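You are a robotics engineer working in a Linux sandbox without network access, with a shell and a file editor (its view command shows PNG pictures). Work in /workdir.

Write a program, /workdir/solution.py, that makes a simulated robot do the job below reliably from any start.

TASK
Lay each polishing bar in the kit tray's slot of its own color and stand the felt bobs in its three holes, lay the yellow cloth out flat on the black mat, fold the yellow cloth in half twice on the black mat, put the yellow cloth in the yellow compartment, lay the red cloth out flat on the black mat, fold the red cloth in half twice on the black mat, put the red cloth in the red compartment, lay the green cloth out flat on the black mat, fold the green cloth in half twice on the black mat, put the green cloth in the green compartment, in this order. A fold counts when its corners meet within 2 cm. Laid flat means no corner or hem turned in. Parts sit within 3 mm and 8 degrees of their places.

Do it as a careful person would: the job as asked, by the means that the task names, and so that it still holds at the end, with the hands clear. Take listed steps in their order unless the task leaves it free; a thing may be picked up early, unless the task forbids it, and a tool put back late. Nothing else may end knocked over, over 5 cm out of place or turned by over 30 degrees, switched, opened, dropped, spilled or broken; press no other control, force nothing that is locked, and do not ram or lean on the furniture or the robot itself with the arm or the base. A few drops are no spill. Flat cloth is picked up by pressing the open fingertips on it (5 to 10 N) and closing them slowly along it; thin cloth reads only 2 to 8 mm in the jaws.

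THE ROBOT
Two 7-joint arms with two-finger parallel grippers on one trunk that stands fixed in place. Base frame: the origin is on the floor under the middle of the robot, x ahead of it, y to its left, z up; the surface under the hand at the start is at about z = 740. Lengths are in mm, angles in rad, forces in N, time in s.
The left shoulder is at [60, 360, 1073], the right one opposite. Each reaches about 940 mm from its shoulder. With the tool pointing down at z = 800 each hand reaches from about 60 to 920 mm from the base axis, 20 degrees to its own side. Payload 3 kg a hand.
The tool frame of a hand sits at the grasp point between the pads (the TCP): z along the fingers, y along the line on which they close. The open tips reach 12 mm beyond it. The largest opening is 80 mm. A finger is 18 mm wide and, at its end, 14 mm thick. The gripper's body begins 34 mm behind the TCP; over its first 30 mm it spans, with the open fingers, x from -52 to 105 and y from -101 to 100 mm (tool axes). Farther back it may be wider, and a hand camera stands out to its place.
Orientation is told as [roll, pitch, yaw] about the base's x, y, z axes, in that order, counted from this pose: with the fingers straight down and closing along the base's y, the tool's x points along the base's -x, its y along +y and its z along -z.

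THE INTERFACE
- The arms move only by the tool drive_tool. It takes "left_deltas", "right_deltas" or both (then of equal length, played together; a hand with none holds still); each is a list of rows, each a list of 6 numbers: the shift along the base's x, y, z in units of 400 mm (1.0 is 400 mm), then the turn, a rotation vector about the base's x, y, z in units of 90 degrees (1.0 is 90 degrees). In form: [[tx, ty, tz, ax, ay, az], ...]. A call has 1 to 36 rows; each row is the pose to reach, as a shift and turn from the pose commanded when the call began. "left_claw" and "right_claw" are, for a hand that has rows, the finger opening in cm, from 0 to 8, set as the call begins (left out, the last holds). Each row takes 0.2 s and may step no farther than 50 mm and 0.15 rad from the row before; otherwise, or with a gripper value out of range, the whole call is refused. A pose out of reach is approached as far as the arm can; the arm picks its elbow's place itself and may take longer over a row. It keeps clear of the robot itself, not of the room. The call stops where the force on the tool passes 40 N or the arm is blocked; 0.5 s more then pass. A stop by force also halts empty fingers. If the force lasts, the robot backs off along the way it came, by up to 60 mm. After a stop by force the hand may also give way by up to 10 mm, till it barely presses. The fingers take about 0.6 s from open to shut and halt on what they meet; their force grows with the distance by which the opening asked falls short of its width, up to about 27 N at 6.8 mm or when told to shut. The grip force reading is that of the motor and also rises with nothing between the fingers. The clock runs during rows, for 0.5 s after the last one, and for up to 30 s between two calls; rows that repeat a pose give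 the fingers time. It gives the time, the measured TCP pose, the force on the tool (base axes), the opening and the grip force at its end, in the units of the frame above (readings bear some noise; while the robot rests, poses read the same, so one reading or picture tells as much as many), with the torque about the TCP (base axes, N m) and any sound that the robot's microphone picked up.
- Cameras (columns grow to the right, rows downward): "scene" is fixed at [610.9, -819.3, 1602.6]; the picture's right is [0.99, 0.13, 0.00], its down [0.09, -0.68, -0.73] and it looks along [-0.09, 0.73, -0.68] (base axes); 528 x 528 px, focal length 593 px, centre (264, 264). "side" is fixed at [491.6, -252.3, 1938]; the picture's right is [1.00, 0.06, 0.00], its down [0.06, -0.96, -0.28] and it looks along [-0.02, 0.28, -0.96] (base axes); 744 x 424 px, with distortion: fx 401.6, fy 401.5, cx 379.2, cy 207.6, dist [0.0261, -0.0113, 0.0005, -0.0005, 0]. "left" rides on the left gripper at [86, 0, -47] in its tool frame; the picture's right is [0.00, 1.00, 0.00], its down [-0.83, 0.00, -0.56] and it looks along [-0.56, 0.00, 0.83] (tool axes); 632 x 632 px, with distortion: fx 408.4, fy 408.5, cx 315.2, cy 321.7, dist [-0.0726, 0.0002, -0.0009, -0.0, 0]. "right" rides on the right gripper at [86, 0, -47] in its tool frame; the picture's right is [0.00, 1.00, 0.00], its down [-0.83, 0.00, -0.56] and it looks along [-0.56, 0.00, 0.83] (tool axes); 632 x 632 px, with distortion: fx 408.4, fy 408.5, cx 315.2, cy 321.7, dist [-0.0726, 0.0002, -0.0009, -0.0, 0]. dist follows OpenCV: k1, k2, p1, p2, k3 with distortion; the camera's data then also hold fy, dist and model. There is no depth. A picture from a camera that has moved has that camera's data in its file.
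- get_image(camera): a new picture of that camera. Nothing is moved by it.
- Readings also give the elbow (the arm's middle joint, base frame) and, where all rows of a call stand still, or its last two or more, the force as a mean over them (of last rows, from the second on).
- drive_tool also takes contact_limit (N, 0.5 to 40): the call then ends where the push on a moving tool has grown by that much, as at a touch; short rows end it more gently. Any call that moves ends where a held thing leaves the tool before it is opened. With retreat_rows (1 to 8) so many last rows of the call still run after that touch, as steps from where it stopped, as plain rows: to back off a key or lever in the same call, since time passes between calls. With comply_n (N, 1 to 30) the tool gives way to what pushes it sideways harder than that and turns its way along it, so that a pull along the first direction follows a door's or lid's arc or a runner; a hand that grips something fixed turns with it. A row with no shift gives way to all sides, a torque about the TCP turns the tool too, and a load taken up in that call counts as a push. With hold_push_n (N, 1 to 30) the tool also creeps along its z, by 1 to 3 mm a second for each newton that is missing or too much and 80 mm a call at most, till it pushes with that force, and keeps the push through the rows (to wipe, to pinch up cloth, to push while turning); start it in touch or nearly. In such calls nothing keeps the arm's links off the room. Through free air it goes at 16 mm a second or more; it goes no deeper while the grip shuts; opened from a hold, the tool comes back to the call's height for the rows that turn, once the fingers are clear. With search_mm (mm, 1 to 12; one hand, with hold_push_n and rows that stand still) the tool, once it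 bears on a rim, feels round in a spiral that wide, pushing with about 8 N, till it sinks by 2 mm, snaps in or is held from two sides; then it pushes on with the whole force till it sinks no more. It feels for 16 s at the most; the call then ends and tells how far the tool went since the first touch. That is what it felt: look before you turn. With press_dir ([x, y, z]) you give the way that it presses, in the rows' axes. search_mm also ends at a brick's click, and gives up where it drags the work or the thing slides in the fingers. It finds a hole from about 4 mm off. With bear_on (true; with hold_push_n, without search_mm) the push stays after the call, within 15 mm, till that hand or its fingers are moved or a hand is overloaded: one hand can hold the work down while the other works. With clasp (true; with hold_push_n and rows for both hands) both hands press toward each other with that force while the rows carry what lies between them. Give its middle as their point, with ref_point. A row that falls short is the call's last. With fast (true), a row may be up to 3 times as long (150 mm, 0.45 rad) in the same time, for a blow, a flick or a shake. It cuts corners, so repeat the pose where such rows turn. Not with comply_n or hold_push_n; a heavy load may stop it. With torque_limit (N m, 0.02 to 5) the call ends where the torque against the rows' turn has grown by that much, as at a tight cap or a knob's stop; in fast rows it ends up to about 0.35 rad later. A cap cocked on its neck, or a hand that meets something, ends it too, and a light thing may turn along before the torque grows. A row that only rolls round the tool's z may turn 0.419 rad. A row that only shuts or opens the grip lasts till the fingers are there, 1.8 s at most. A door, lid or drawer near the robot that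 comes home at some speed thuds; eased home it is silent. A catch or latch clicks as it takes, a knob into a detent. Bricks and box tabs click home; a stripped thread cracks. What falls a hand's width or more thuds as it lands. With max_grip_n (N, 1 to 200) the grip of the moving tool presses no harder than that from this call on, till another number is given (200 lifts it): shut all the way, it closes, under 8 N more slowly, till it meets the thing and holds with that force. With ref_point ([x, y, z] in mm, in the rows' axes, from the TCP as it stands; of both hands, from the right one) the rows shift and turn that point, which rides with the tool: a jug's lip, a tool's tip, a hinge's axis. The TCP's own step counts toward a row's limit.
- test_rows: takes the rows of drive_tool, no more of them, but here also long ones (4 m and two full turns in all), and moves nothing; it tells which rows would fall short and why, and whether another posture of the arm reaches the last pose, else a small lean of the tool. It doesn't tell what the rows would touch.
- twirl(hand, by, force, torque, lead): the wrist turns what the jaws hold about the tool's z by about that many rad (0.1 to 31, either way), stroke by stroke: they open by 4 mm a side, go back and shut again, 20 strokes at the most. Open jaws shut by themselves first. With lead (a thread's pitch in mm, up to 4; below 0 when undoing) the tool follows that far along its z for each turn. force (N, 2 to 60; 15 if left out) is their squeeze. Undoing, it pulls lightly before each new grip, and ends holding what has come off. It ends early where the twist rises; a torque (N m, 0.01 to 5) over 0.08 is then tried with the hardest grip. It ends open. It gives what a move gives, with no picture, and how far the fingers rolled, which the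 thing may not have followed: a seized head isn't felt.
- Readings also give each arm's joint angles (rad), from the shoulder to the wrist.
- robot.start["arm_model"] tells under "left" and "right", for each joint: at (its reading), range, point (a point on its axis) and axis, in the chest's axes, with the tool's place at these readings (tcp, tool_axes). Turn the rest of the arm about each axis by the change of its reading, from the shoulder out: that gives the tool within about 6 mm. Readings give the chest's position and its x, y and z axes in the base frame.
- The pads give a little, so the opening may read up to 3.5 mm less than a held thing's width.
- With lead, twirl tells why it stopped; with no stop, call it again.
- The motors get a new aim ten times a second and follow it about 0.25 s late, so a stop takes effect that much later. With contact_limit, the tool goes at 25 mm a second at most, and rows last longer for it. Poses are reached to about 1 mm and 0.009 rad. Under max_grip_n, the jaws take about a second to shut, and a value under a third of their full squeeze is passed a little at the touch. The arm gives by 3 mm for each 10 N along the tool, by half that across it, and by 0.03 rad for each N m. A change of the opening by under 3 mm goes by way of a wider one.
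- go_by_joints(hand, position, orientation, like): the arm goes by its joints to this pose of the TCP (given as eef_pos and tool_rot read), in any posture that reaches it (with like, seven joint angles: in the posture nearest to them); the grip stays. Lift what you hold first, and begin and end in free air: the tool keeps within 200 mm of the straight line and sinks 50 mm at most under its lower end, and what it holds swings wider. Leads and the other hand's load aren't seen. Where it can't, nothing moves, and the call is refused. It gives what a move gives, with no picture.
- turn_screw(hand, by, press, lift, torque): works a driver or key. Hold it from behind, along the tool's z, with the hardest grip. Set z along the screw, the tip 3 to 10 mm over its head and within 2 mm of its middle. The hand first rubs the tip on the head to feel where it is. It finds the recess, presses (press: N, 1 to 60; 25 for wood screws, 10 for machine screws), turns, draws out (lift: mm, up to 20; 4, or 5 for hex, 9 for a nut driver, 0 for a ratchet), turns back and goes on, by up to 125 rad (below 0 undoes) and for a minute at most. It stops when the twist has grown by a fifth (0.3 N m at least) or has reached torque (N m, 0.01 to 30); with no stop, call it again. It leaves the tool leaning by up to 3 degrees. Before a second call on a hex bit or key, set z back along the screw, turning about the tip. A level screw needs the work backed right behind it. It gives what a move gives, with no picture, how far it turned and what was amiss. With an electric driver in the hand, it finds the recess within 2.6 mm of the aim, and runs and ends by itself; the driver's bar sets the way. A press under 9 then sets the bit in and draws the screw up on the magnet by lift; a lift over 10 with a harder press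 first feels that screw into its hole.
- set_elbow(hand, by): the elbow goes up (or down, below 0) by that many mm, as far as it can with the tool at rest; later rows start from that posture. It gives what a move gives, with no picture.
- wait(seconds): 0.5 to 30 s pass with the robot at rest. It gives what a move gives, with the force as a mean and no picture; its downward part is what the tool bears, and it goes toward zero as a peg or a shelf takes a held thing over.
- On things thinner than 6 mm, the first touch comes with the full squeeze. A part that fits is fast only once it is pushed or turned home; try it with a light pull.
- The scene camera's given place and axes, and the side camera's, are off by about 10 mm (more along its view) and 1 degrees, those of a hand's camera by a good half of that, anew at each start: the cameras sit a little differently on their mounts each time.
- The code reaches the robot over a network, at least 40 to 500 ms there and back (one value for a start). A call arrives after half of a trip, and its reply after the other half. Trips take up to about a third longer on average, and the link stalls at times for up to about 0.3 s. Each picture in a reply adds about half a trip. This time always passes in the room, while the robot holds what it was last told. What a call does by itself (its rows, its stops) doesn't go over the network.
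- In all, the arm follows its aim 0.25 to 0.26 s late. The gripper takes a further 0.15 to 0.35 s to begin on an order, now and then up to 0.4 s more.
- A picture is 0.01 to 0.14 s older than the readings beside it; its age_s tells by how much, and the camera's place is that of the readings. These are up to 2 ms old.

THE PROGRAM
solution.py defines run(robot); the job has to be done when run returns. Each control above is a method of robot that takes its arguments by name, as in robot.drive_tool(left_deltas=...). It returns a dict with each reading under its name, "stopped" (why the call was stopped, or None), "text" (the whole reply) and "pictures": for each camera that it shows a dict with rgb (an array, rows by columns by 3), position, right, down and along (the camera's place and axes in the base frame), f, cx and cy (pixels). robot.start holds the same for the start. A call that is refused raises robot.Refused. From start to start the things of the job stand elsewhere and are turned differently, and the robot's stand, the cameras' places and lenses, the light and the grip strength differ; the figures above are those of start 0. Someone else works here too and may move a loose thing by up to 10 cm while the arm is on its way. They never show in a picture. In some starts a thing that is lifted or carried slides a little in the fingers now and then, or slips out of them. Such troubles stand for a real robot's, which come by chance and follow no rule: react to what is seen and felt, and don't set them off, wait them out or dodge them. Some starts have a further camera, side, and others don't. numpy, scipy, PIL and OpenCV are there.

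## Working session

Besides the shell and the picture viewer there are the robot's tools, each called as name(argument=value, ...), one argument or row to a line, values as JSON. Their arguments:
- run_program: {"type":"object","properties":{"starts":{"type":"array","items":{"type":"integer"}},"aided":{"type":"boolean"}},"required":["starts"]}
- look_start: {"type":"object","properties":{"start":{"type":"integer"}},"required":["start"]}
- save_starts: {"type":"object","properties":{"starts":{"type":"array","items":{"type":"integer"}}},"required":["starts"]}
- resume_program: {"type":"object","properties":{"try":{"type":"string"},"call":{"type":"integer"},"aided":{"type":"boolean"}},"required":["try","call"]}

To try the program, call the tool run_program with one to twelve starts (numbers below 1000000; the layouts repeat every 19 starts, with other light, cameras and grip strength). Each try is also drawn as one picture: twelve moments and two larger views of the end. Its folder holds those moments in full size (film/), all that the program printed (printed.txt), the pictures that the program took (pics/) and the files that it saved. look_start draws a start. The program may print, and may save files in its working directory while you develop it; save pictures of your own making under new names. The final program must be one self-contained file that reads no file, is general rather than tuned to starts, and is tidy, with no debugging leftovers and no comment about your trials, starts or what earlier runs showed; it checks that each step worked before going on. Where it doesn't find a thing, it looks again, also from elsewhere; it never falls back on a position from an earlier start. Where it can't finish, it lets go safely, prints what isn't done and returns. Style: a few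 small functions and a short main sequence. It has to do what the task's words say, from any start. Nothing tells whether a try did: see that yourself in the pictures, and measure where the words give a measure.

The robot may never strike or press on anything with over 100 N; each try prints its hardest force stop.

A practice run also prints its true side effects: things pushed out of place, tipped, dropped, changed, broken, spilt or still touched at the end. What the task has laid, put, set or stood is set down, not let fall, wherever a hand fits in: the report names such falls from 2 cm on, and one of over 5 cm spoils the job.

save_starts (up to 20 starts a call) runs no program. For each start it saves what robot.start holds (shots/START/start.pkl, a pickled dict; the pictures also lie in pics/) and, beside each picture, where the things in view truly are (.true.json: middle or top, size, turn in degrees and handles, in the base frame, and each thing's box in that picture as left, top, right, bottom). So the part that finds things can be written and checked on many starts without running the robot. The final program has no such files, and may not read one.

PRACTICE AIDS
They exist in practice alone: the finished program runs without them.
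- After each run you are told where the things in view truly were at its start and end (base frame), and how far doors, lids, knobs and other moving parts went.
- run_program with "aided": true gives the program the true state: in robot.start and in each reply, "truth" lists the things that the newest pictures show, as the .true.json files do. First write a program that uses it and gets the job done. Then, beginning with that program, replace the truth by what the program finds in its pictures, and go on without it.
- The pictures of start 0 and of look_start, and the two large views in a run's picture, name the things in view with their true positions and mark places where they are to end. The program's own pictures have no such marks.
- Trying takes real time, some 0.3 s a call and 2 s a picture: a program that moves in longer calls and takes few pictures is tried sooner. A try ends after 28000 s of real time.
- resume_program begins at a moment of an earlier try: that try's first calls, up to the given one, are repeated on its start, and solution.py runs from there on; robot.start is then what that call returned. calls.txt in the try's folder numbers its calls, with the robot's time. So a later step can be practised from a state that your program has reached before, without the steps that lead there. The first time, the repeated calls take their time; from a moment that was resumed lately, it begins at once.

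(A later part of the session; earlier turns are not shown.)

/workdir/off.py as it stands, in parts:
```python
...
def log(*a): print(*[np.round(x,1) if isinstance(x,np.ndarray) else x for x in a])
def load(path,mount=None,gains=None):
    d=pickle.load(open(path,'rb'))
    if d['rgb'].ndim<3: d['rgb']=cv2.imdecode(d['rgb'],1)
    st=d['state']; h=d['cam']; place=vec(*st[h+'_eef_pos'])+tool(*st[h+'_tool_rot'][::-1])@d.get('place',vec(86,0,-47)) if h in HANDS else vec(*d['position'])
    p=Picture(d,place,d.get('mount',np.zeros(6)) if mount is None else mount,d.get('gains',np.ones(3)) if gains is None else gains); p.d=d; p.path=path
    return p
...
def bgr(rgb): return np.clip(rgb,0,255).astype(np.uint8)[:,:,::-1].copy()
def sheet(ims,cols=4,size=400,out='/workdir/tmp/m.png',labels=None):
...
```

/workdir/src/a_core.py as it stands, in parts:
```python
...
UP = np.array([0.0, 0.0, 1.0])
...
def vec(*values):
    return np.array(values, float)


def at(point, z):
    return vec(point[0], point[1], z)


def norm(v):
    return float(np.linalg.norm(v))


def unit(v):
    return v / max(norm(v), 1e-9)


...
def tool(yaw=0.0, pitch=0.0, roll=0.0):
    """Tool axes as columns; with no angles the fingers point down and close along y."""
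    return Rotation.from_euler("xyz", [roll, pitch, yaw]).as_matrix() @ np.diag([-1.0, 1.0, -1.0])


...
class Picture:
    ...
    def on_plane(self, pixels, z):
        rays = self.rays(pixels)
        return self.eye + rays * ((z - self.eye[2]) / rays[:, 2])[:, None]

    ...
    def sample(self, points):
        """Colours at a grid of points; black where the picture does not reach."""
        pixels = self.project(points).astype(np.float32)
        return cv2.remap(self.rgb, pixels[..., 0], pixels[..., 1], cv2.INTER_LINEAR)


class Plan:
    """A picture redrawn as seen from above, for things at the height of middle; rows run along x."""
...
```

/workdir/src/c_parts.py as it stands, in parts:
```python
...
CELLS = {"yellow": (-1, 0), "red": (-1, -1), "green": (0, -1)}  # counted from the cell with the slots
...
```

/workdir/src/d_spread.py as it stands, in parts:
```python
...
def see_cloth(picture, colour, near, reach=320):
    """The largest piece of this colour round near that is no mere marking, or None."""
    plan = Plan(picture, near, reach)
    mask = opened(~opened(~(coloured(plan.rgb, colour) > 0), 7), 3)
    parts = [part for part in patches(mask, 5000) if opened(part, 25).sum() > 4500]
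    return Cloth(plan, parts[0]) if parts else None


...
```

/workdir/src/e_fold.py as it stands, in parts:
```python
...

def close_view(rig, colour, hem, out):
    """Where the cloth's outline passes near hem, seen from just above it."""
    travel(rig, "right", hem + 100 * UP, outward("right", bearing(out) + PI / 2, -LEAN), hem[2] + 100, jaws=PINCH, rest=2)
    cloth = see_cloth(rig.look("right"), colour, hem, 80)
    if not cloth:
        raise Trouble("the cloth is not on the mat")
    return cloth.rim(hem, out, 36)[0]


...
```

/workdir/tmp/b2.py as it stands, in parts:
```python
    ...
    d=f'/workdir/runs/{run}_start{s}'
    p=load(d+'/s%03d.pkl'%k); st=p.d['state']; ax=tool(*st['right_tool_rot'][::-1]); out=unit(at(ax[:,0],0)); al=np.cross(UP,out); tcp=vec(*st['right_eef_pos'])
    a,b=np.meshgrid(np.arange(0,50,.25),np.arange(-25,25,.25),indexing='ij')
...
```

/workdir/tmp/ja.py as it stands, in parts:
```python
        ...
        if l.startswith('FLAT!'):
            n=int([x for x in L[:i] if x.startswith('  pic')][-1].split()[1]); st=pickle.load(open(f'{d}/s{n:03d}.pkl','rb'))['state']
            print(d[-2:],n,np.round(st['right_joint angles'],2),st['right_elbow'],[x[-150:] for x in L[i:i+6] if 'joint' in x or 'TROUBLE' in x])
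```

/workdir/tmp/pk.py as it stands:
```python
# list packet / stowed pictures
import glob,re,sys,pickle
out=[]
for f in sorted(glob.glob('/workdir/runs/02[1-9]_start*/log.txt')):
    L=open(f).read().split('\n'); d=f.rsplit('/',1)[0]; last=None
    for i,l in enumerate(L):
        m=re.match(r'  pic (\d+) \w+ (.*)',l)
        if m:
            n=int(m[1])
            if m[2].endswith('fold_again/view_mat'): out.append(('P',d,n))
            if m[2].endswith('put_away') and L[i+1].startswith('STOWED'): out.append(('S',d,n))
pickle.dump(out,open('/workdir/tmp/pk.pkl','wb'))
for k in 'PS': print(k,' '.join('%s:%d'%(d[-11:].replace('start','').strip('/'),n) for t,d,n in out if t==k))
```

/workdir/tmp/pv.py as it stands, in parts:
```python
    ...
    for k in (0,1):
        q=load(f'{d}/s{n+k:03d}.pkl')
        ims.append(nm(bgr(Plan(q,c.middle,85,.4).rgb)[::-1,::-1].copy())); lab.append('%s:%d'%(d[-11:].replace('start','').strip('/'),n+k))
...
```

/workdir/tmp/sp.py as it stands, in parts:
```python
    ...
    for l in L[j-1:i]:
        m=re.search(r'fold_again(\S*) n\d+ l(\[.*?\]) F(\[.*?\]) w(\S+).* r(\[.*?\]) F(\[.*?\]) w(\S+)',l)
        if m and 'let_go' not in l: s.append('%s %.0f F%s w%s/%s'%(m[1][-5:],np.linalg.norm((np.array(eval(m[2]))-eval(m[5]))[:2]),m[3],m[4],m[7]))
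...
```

View /workdir/tmp/m.png

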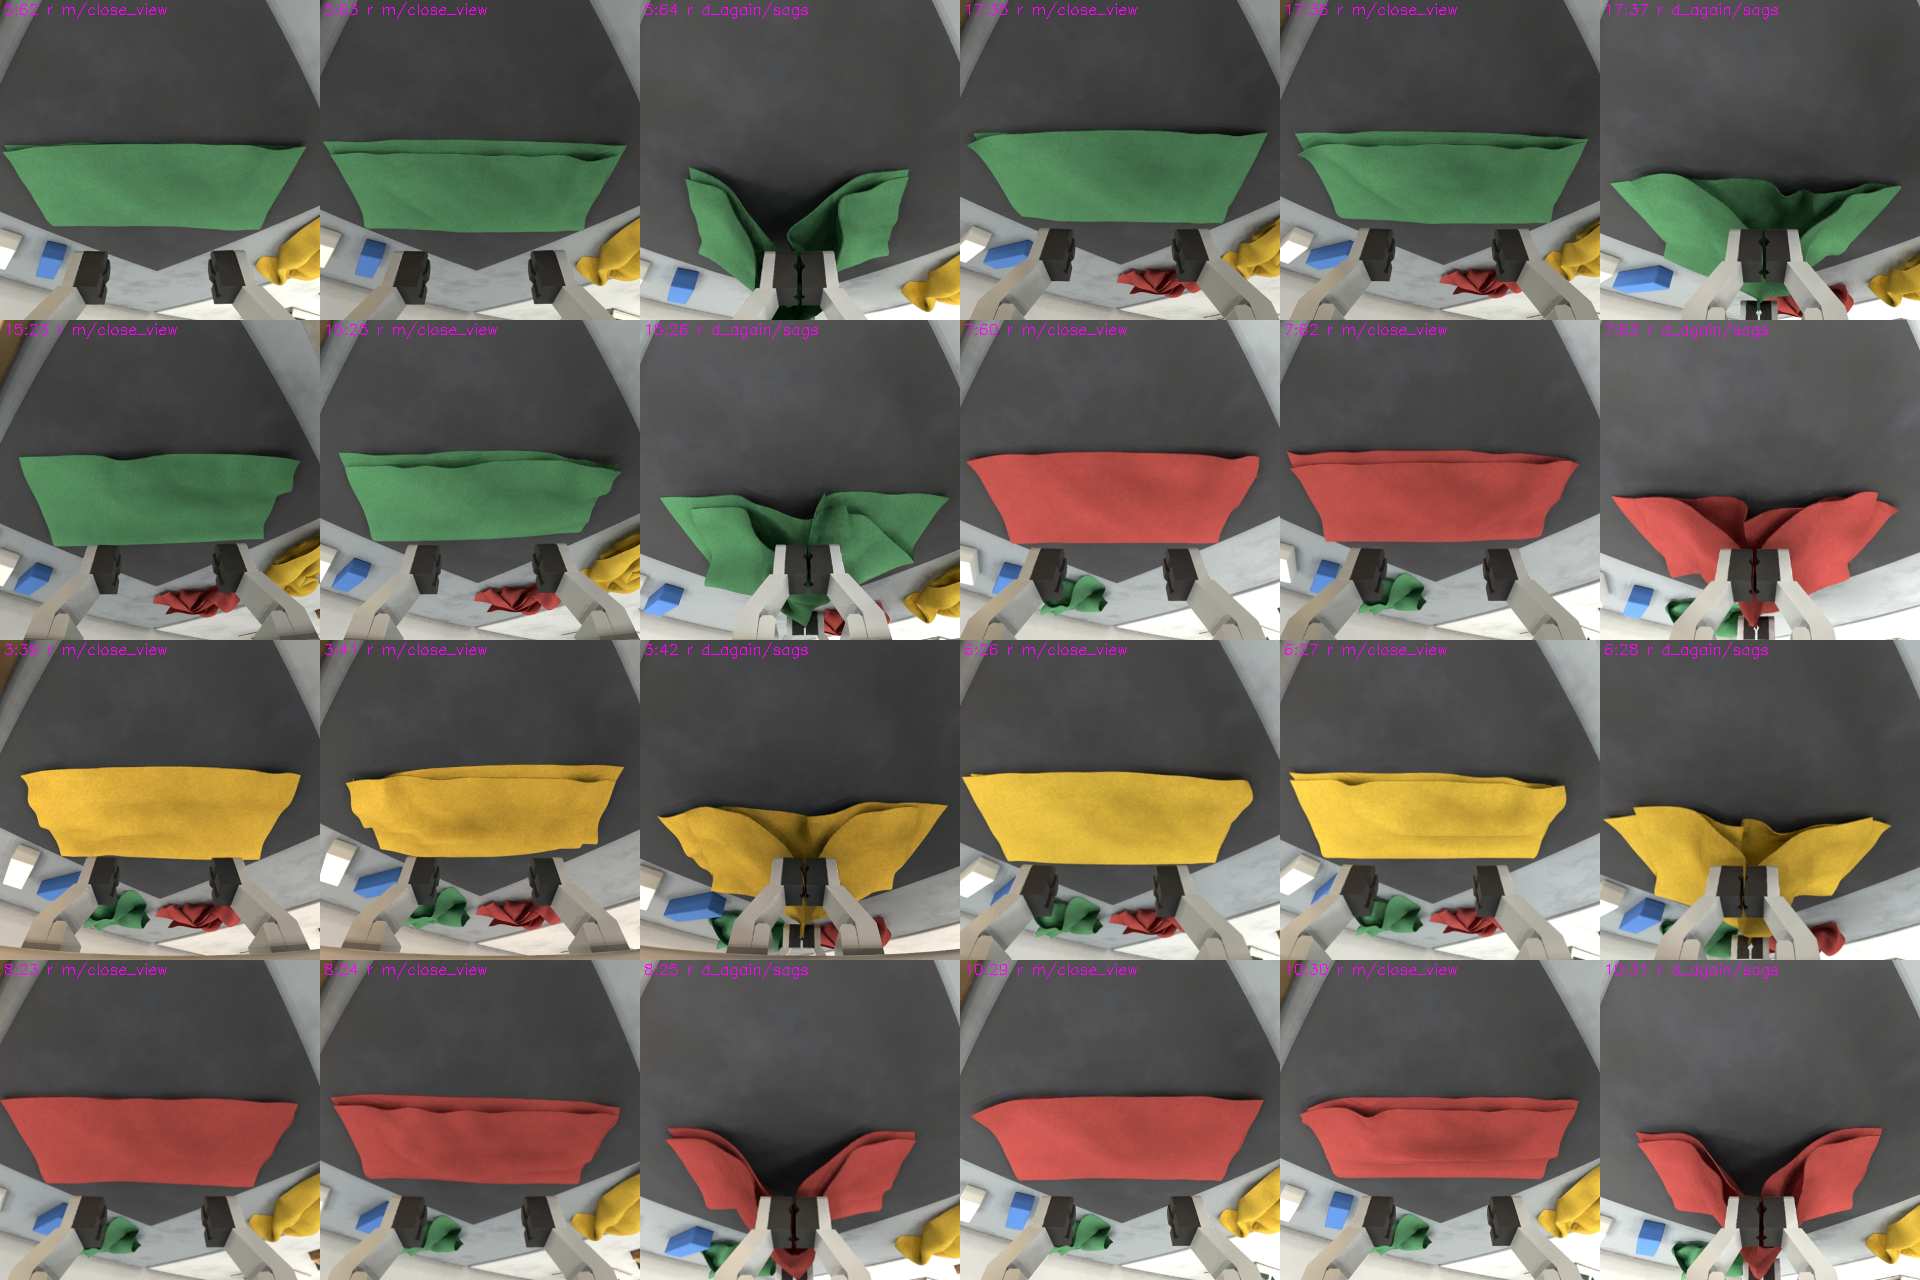

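```bash
cd /workdir; cat > tmp/band.py <<'E'
from off import *
import re,sys
ims=[];lab=[]
for f in sorted(glob.glob('/workdir/runs/02[45]_start*/log.txt')):
    L=open(f).read().split('\n'); d=f.rsplit('/',1)[0]
    mat=[vec(*eval(l.split()[1])) for l in L if l.startswith('mat ')][0]
    for i,l in enumerate(L):
        if not l.startswith('UNDER'): continue
        j=i
        while 'close_view' not in L[j] or 'pic' not in L[j]: j-=1
        n=int(L[j].split()[1]); p=load(f'{d}/s{n:03d}.pkl')
        pr=[x for x in L[j:i] if 'touch/press' in x][0]; pos=vec(*eval(re.search(r' r(\[.*?\])',pr)[1]))
        cl=[x for x in L[j:i] if 'fold_again/pinch n1' in x][0]; pos2=vec(*eval(re.search(r' r(\[.*?\])',cl)[1]))
        out=unit(at(tool(*p.d['state']['right_tool_rot'][::-1])[:,0],0)); along=np.cross(UP,out)
        a=np.arange(-60,60,.25); b=np.arange(20,-45,-.25)
        pts=at(pos,mat[2]+1.5)+b[:,None,None]*out+a[None,:,None]*along
        im=bgr(p.sample(pts)); im=np.clip(im*(235/np.percentile(im,99)),0,255).astype(np.uint8)
        for s in (-1,1): cv2.rectangle(im,(int((60+s*24)*4),44),(int((60+s*38)*4),116),(255,255,255),1)
        ims.append(im); lab.append('%s:%d U%s z%.1f dr%.1f %s'%(d[-11:].replace('start','').strip('/')[1:],n,l[6:],pos[2],(pos2-pos)@out,pr.split('T')[-1].strip()))
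o=[]
for im,t in zip(ims,lab):
    im=cv2.resize(im,(384,208),interpolation=cv2.INTER_AREA); cv2.putText(im,t,(2,14),0,.5,(0,0,255) if float(t.split('U')[1][:4])>.6 else (255,255,255),1); o.append(im)
while len(o)%5: o.append(o[0]*0)
cv2.imwrite('tmp/m.png',np.vstack([np.hstack(o[i:i+5]) for i in range(0,len(o),5)]))
E
./py tmp/band.py
```

```text
(no output)
```

View /workdir/tmp/m.png

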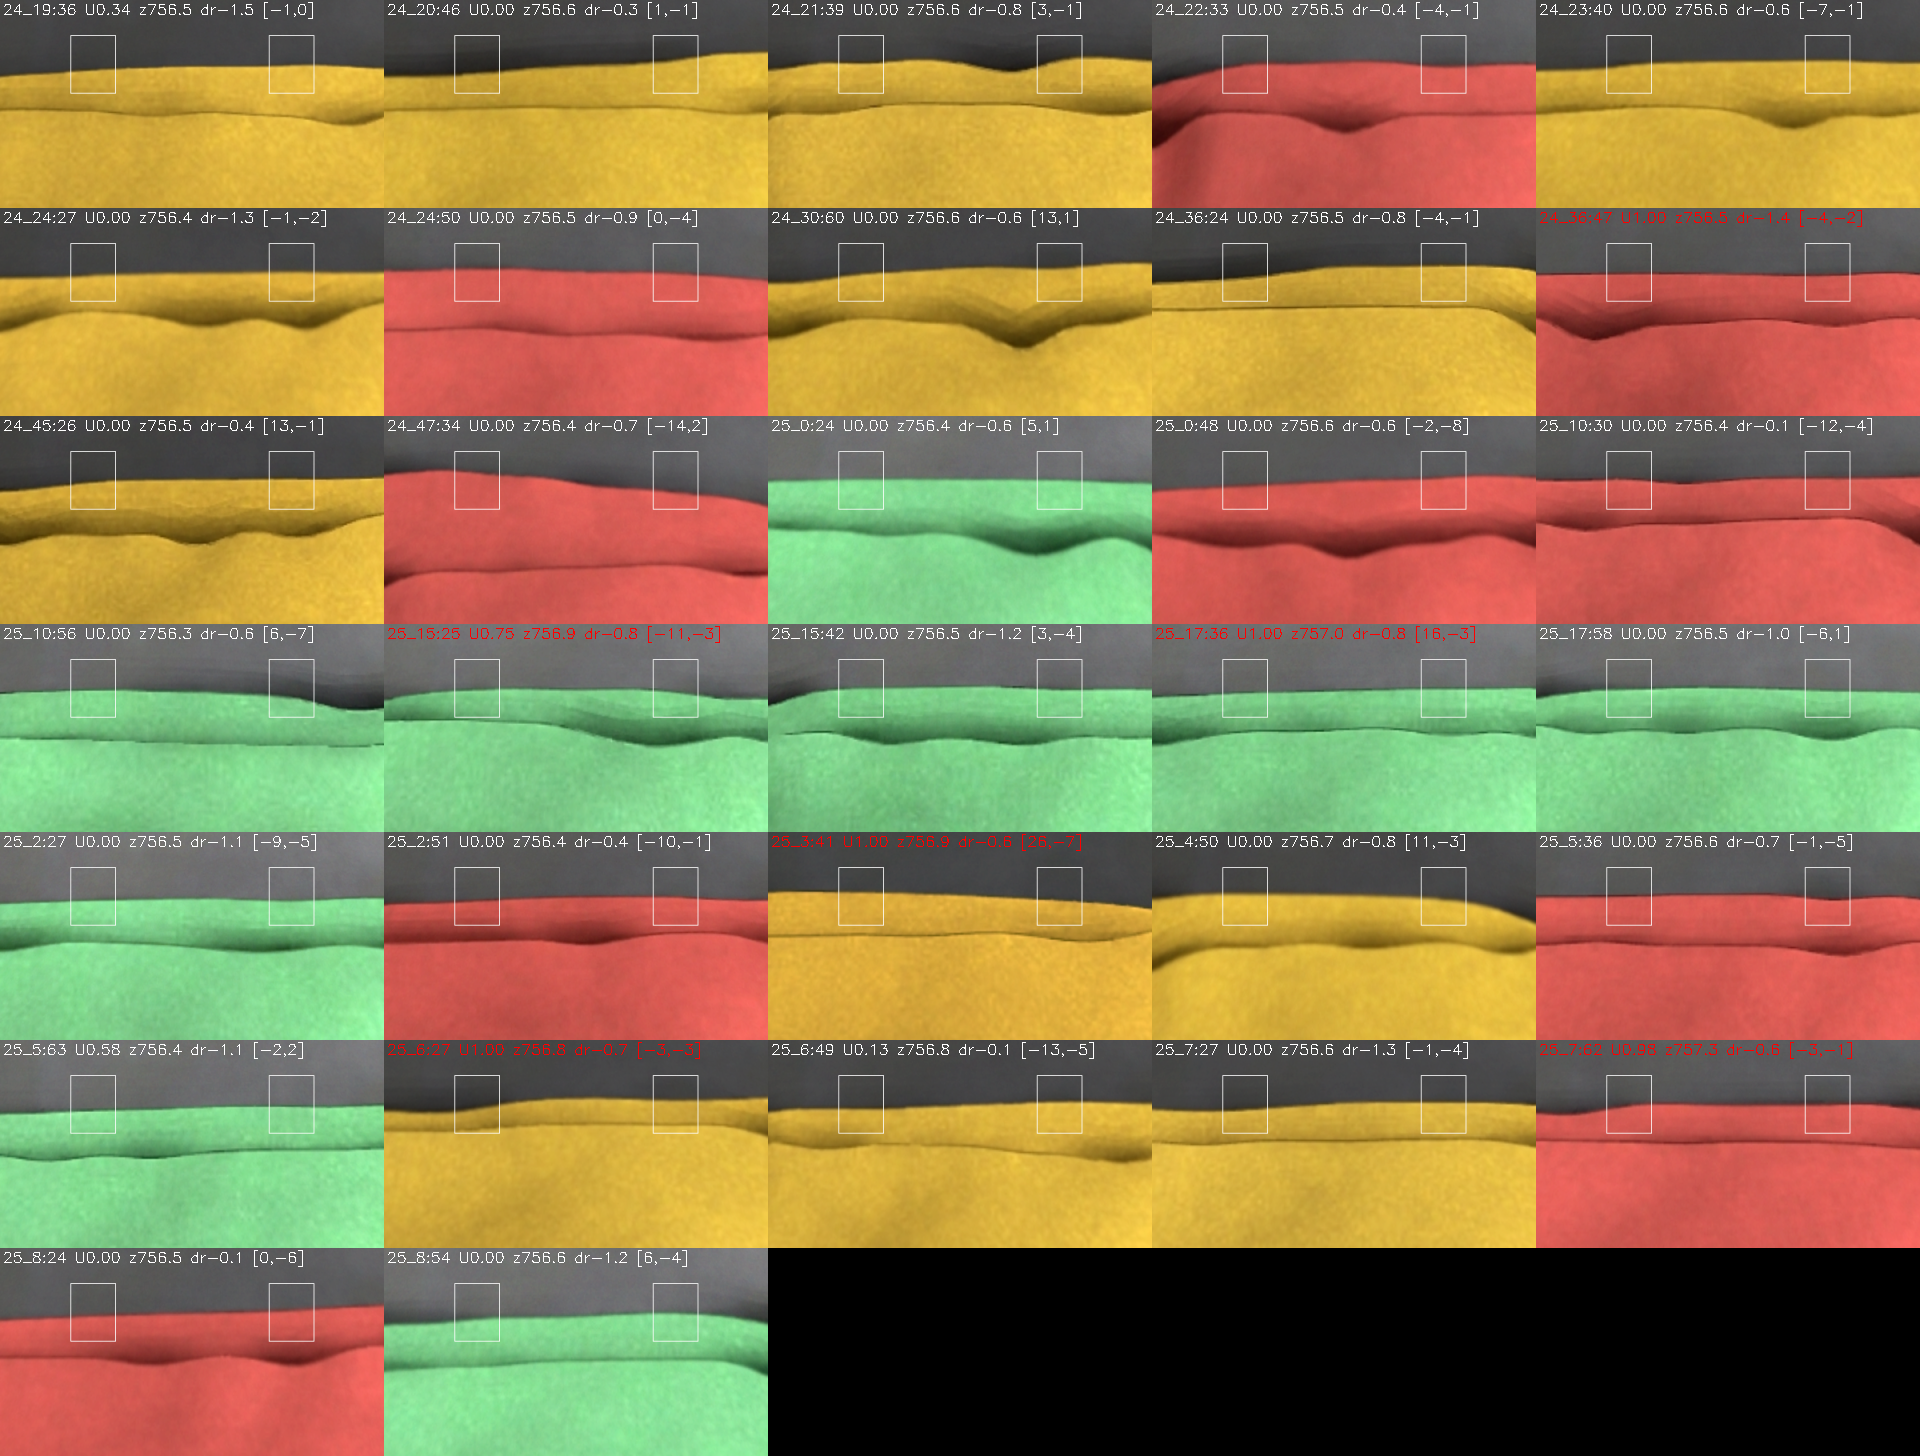

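```bash
cd /workdir; python3 tmp/pk.py >/dev/null; cat > tmp/pw.py <<'E'
# packet (top, diagonal) and stowed (top, diagonal) side by side
from off import *
import sys
A=[a for a in pickle.load(open('tmp/pk.pkl','rb')) if sys.argv[1] in a[1]]
A=[(a,b) for a,b in zip(A,A[1:]+[('P',)]) if a[0]=='P'][int(sys.argv[2]):int(sys.argv[3])]
ims=[];lab=[]
def nm(im): return np.clip(im*(235/np.percentile(im,99)),0,255).astype(np.uint8)
for a,b in A:
  L=open(a[1]+'/log.txt').read(); v=L[:L.index('  pic %d '%a[2])].split('VARIANT ')[-1].split('\n')[0].split()[1:]
  for x,ks in ((a,(0,1,2)),(b,(0,1,2))):
    if x is b and b[0]=='P':
        ims+=[ims[0]*0]*3; lab+=['']*3; continue
    t,d,n=x
    p=load(f'{d}/s{n:03d}.pkl'); mat=[vec(*eval(l.split()[1])) for l in open(d+'/log.txt') if l.startswith('mat ')][0]
    z=mat[2]+4 if t=='P' else mat[2]+8
    near=mat if t=='P' else p.on_plane([[316,322]],z)[0]
    cs=[c for c in (see_cloth(p,col,at(near,z),95 if t=='S' else 150) for col in CELLS) if c]
    m=min(cs,key=lambda c:norm(c.middle-near)).middle if t=='P' else near
    for k in ks:
        q=load(f'{d}/s{n+k:03d}.pkl')
        ims.append(nm(bgr(Plan(q,m,90,.4).rgb)[::-1,::-1].copy())); lab.append('%s:%d %s'%(d[-11:].replace('start','').strip('/'),n+k,','.join(v) if k==0 else ''))
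sheet(ims,6,270,labels=lab)
E
./py tmp/pw.py 025 0 7
```

```text
Traceback (most recent call last):
  File "/workdir/tmp/pw.py", line 20, in <module>
    q=load(f'{d}/s{n+k:03d}.pkl')
  File "/workdir/off.py", line 6, in load
    d=pickle.load(open(path,'rb'))
                  ~~~~^^^^^^^^^^^
FileNotFoundError: [Errno 2] No such file or directory: '/workdir/runs/025_start17/s068.pkl'
```

View /workdir/tmp/m.png

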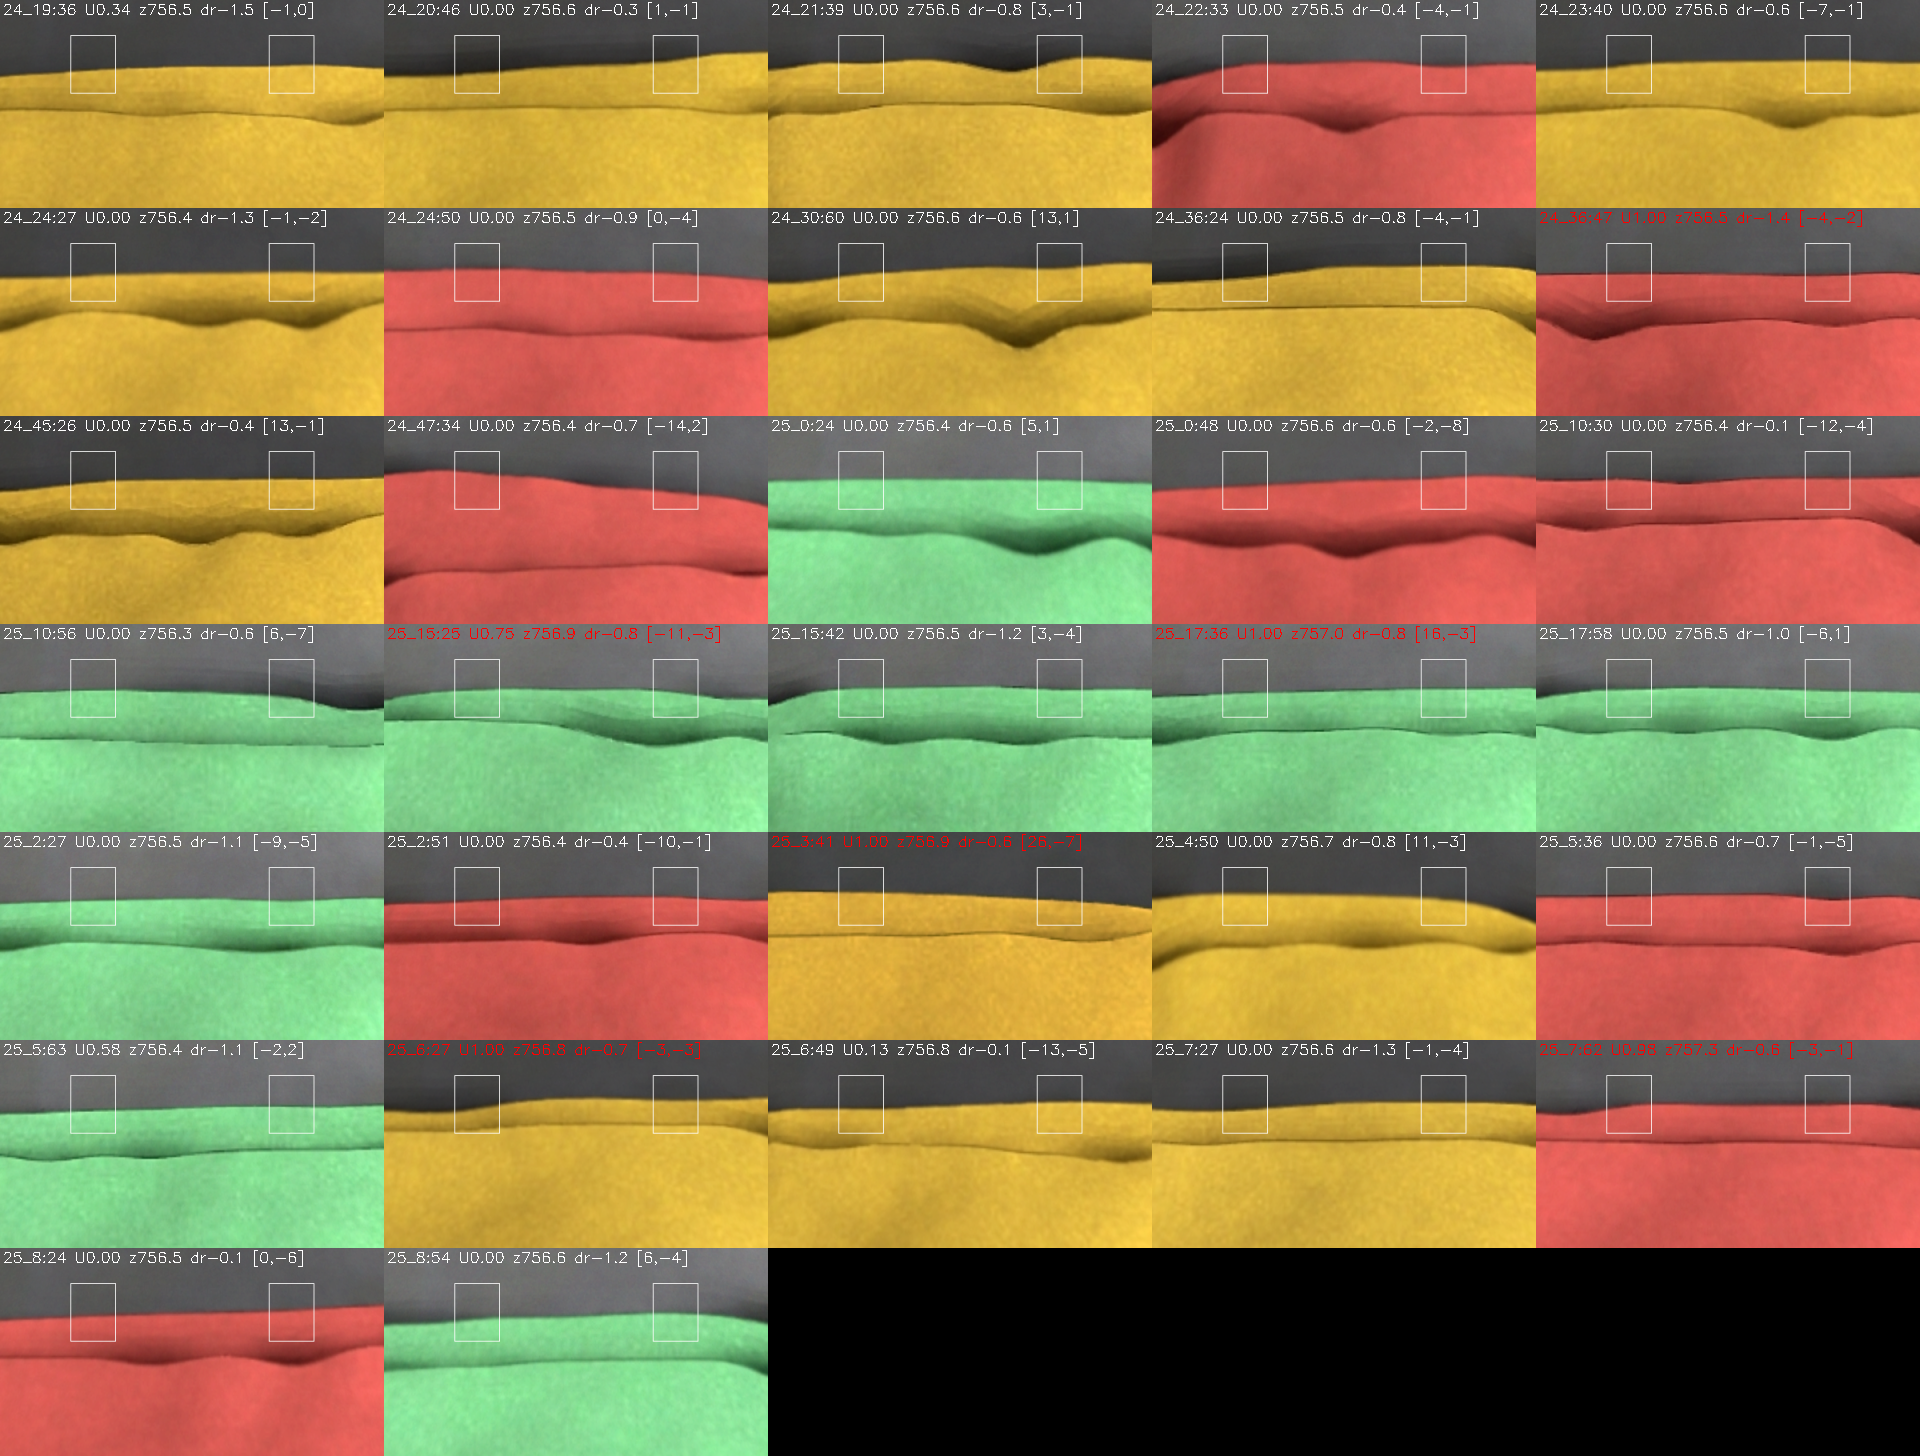

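```bash
cd /workdir; sed -i "s|q=load(f'{d}/s{n+k:03d}.pkl')|q=load(f'{d}/s{n+k:03d}.pkl') if os.path.exists(f'{d}/s{n+k:03d}.pkl') else p|" tmp/pw.py; ./py tmp/pw.py 025 0 7 && cp tmp/m.png tmp/m1.png && ./py tmp/pw.py 025 7 14
```

```text
(no output)
```

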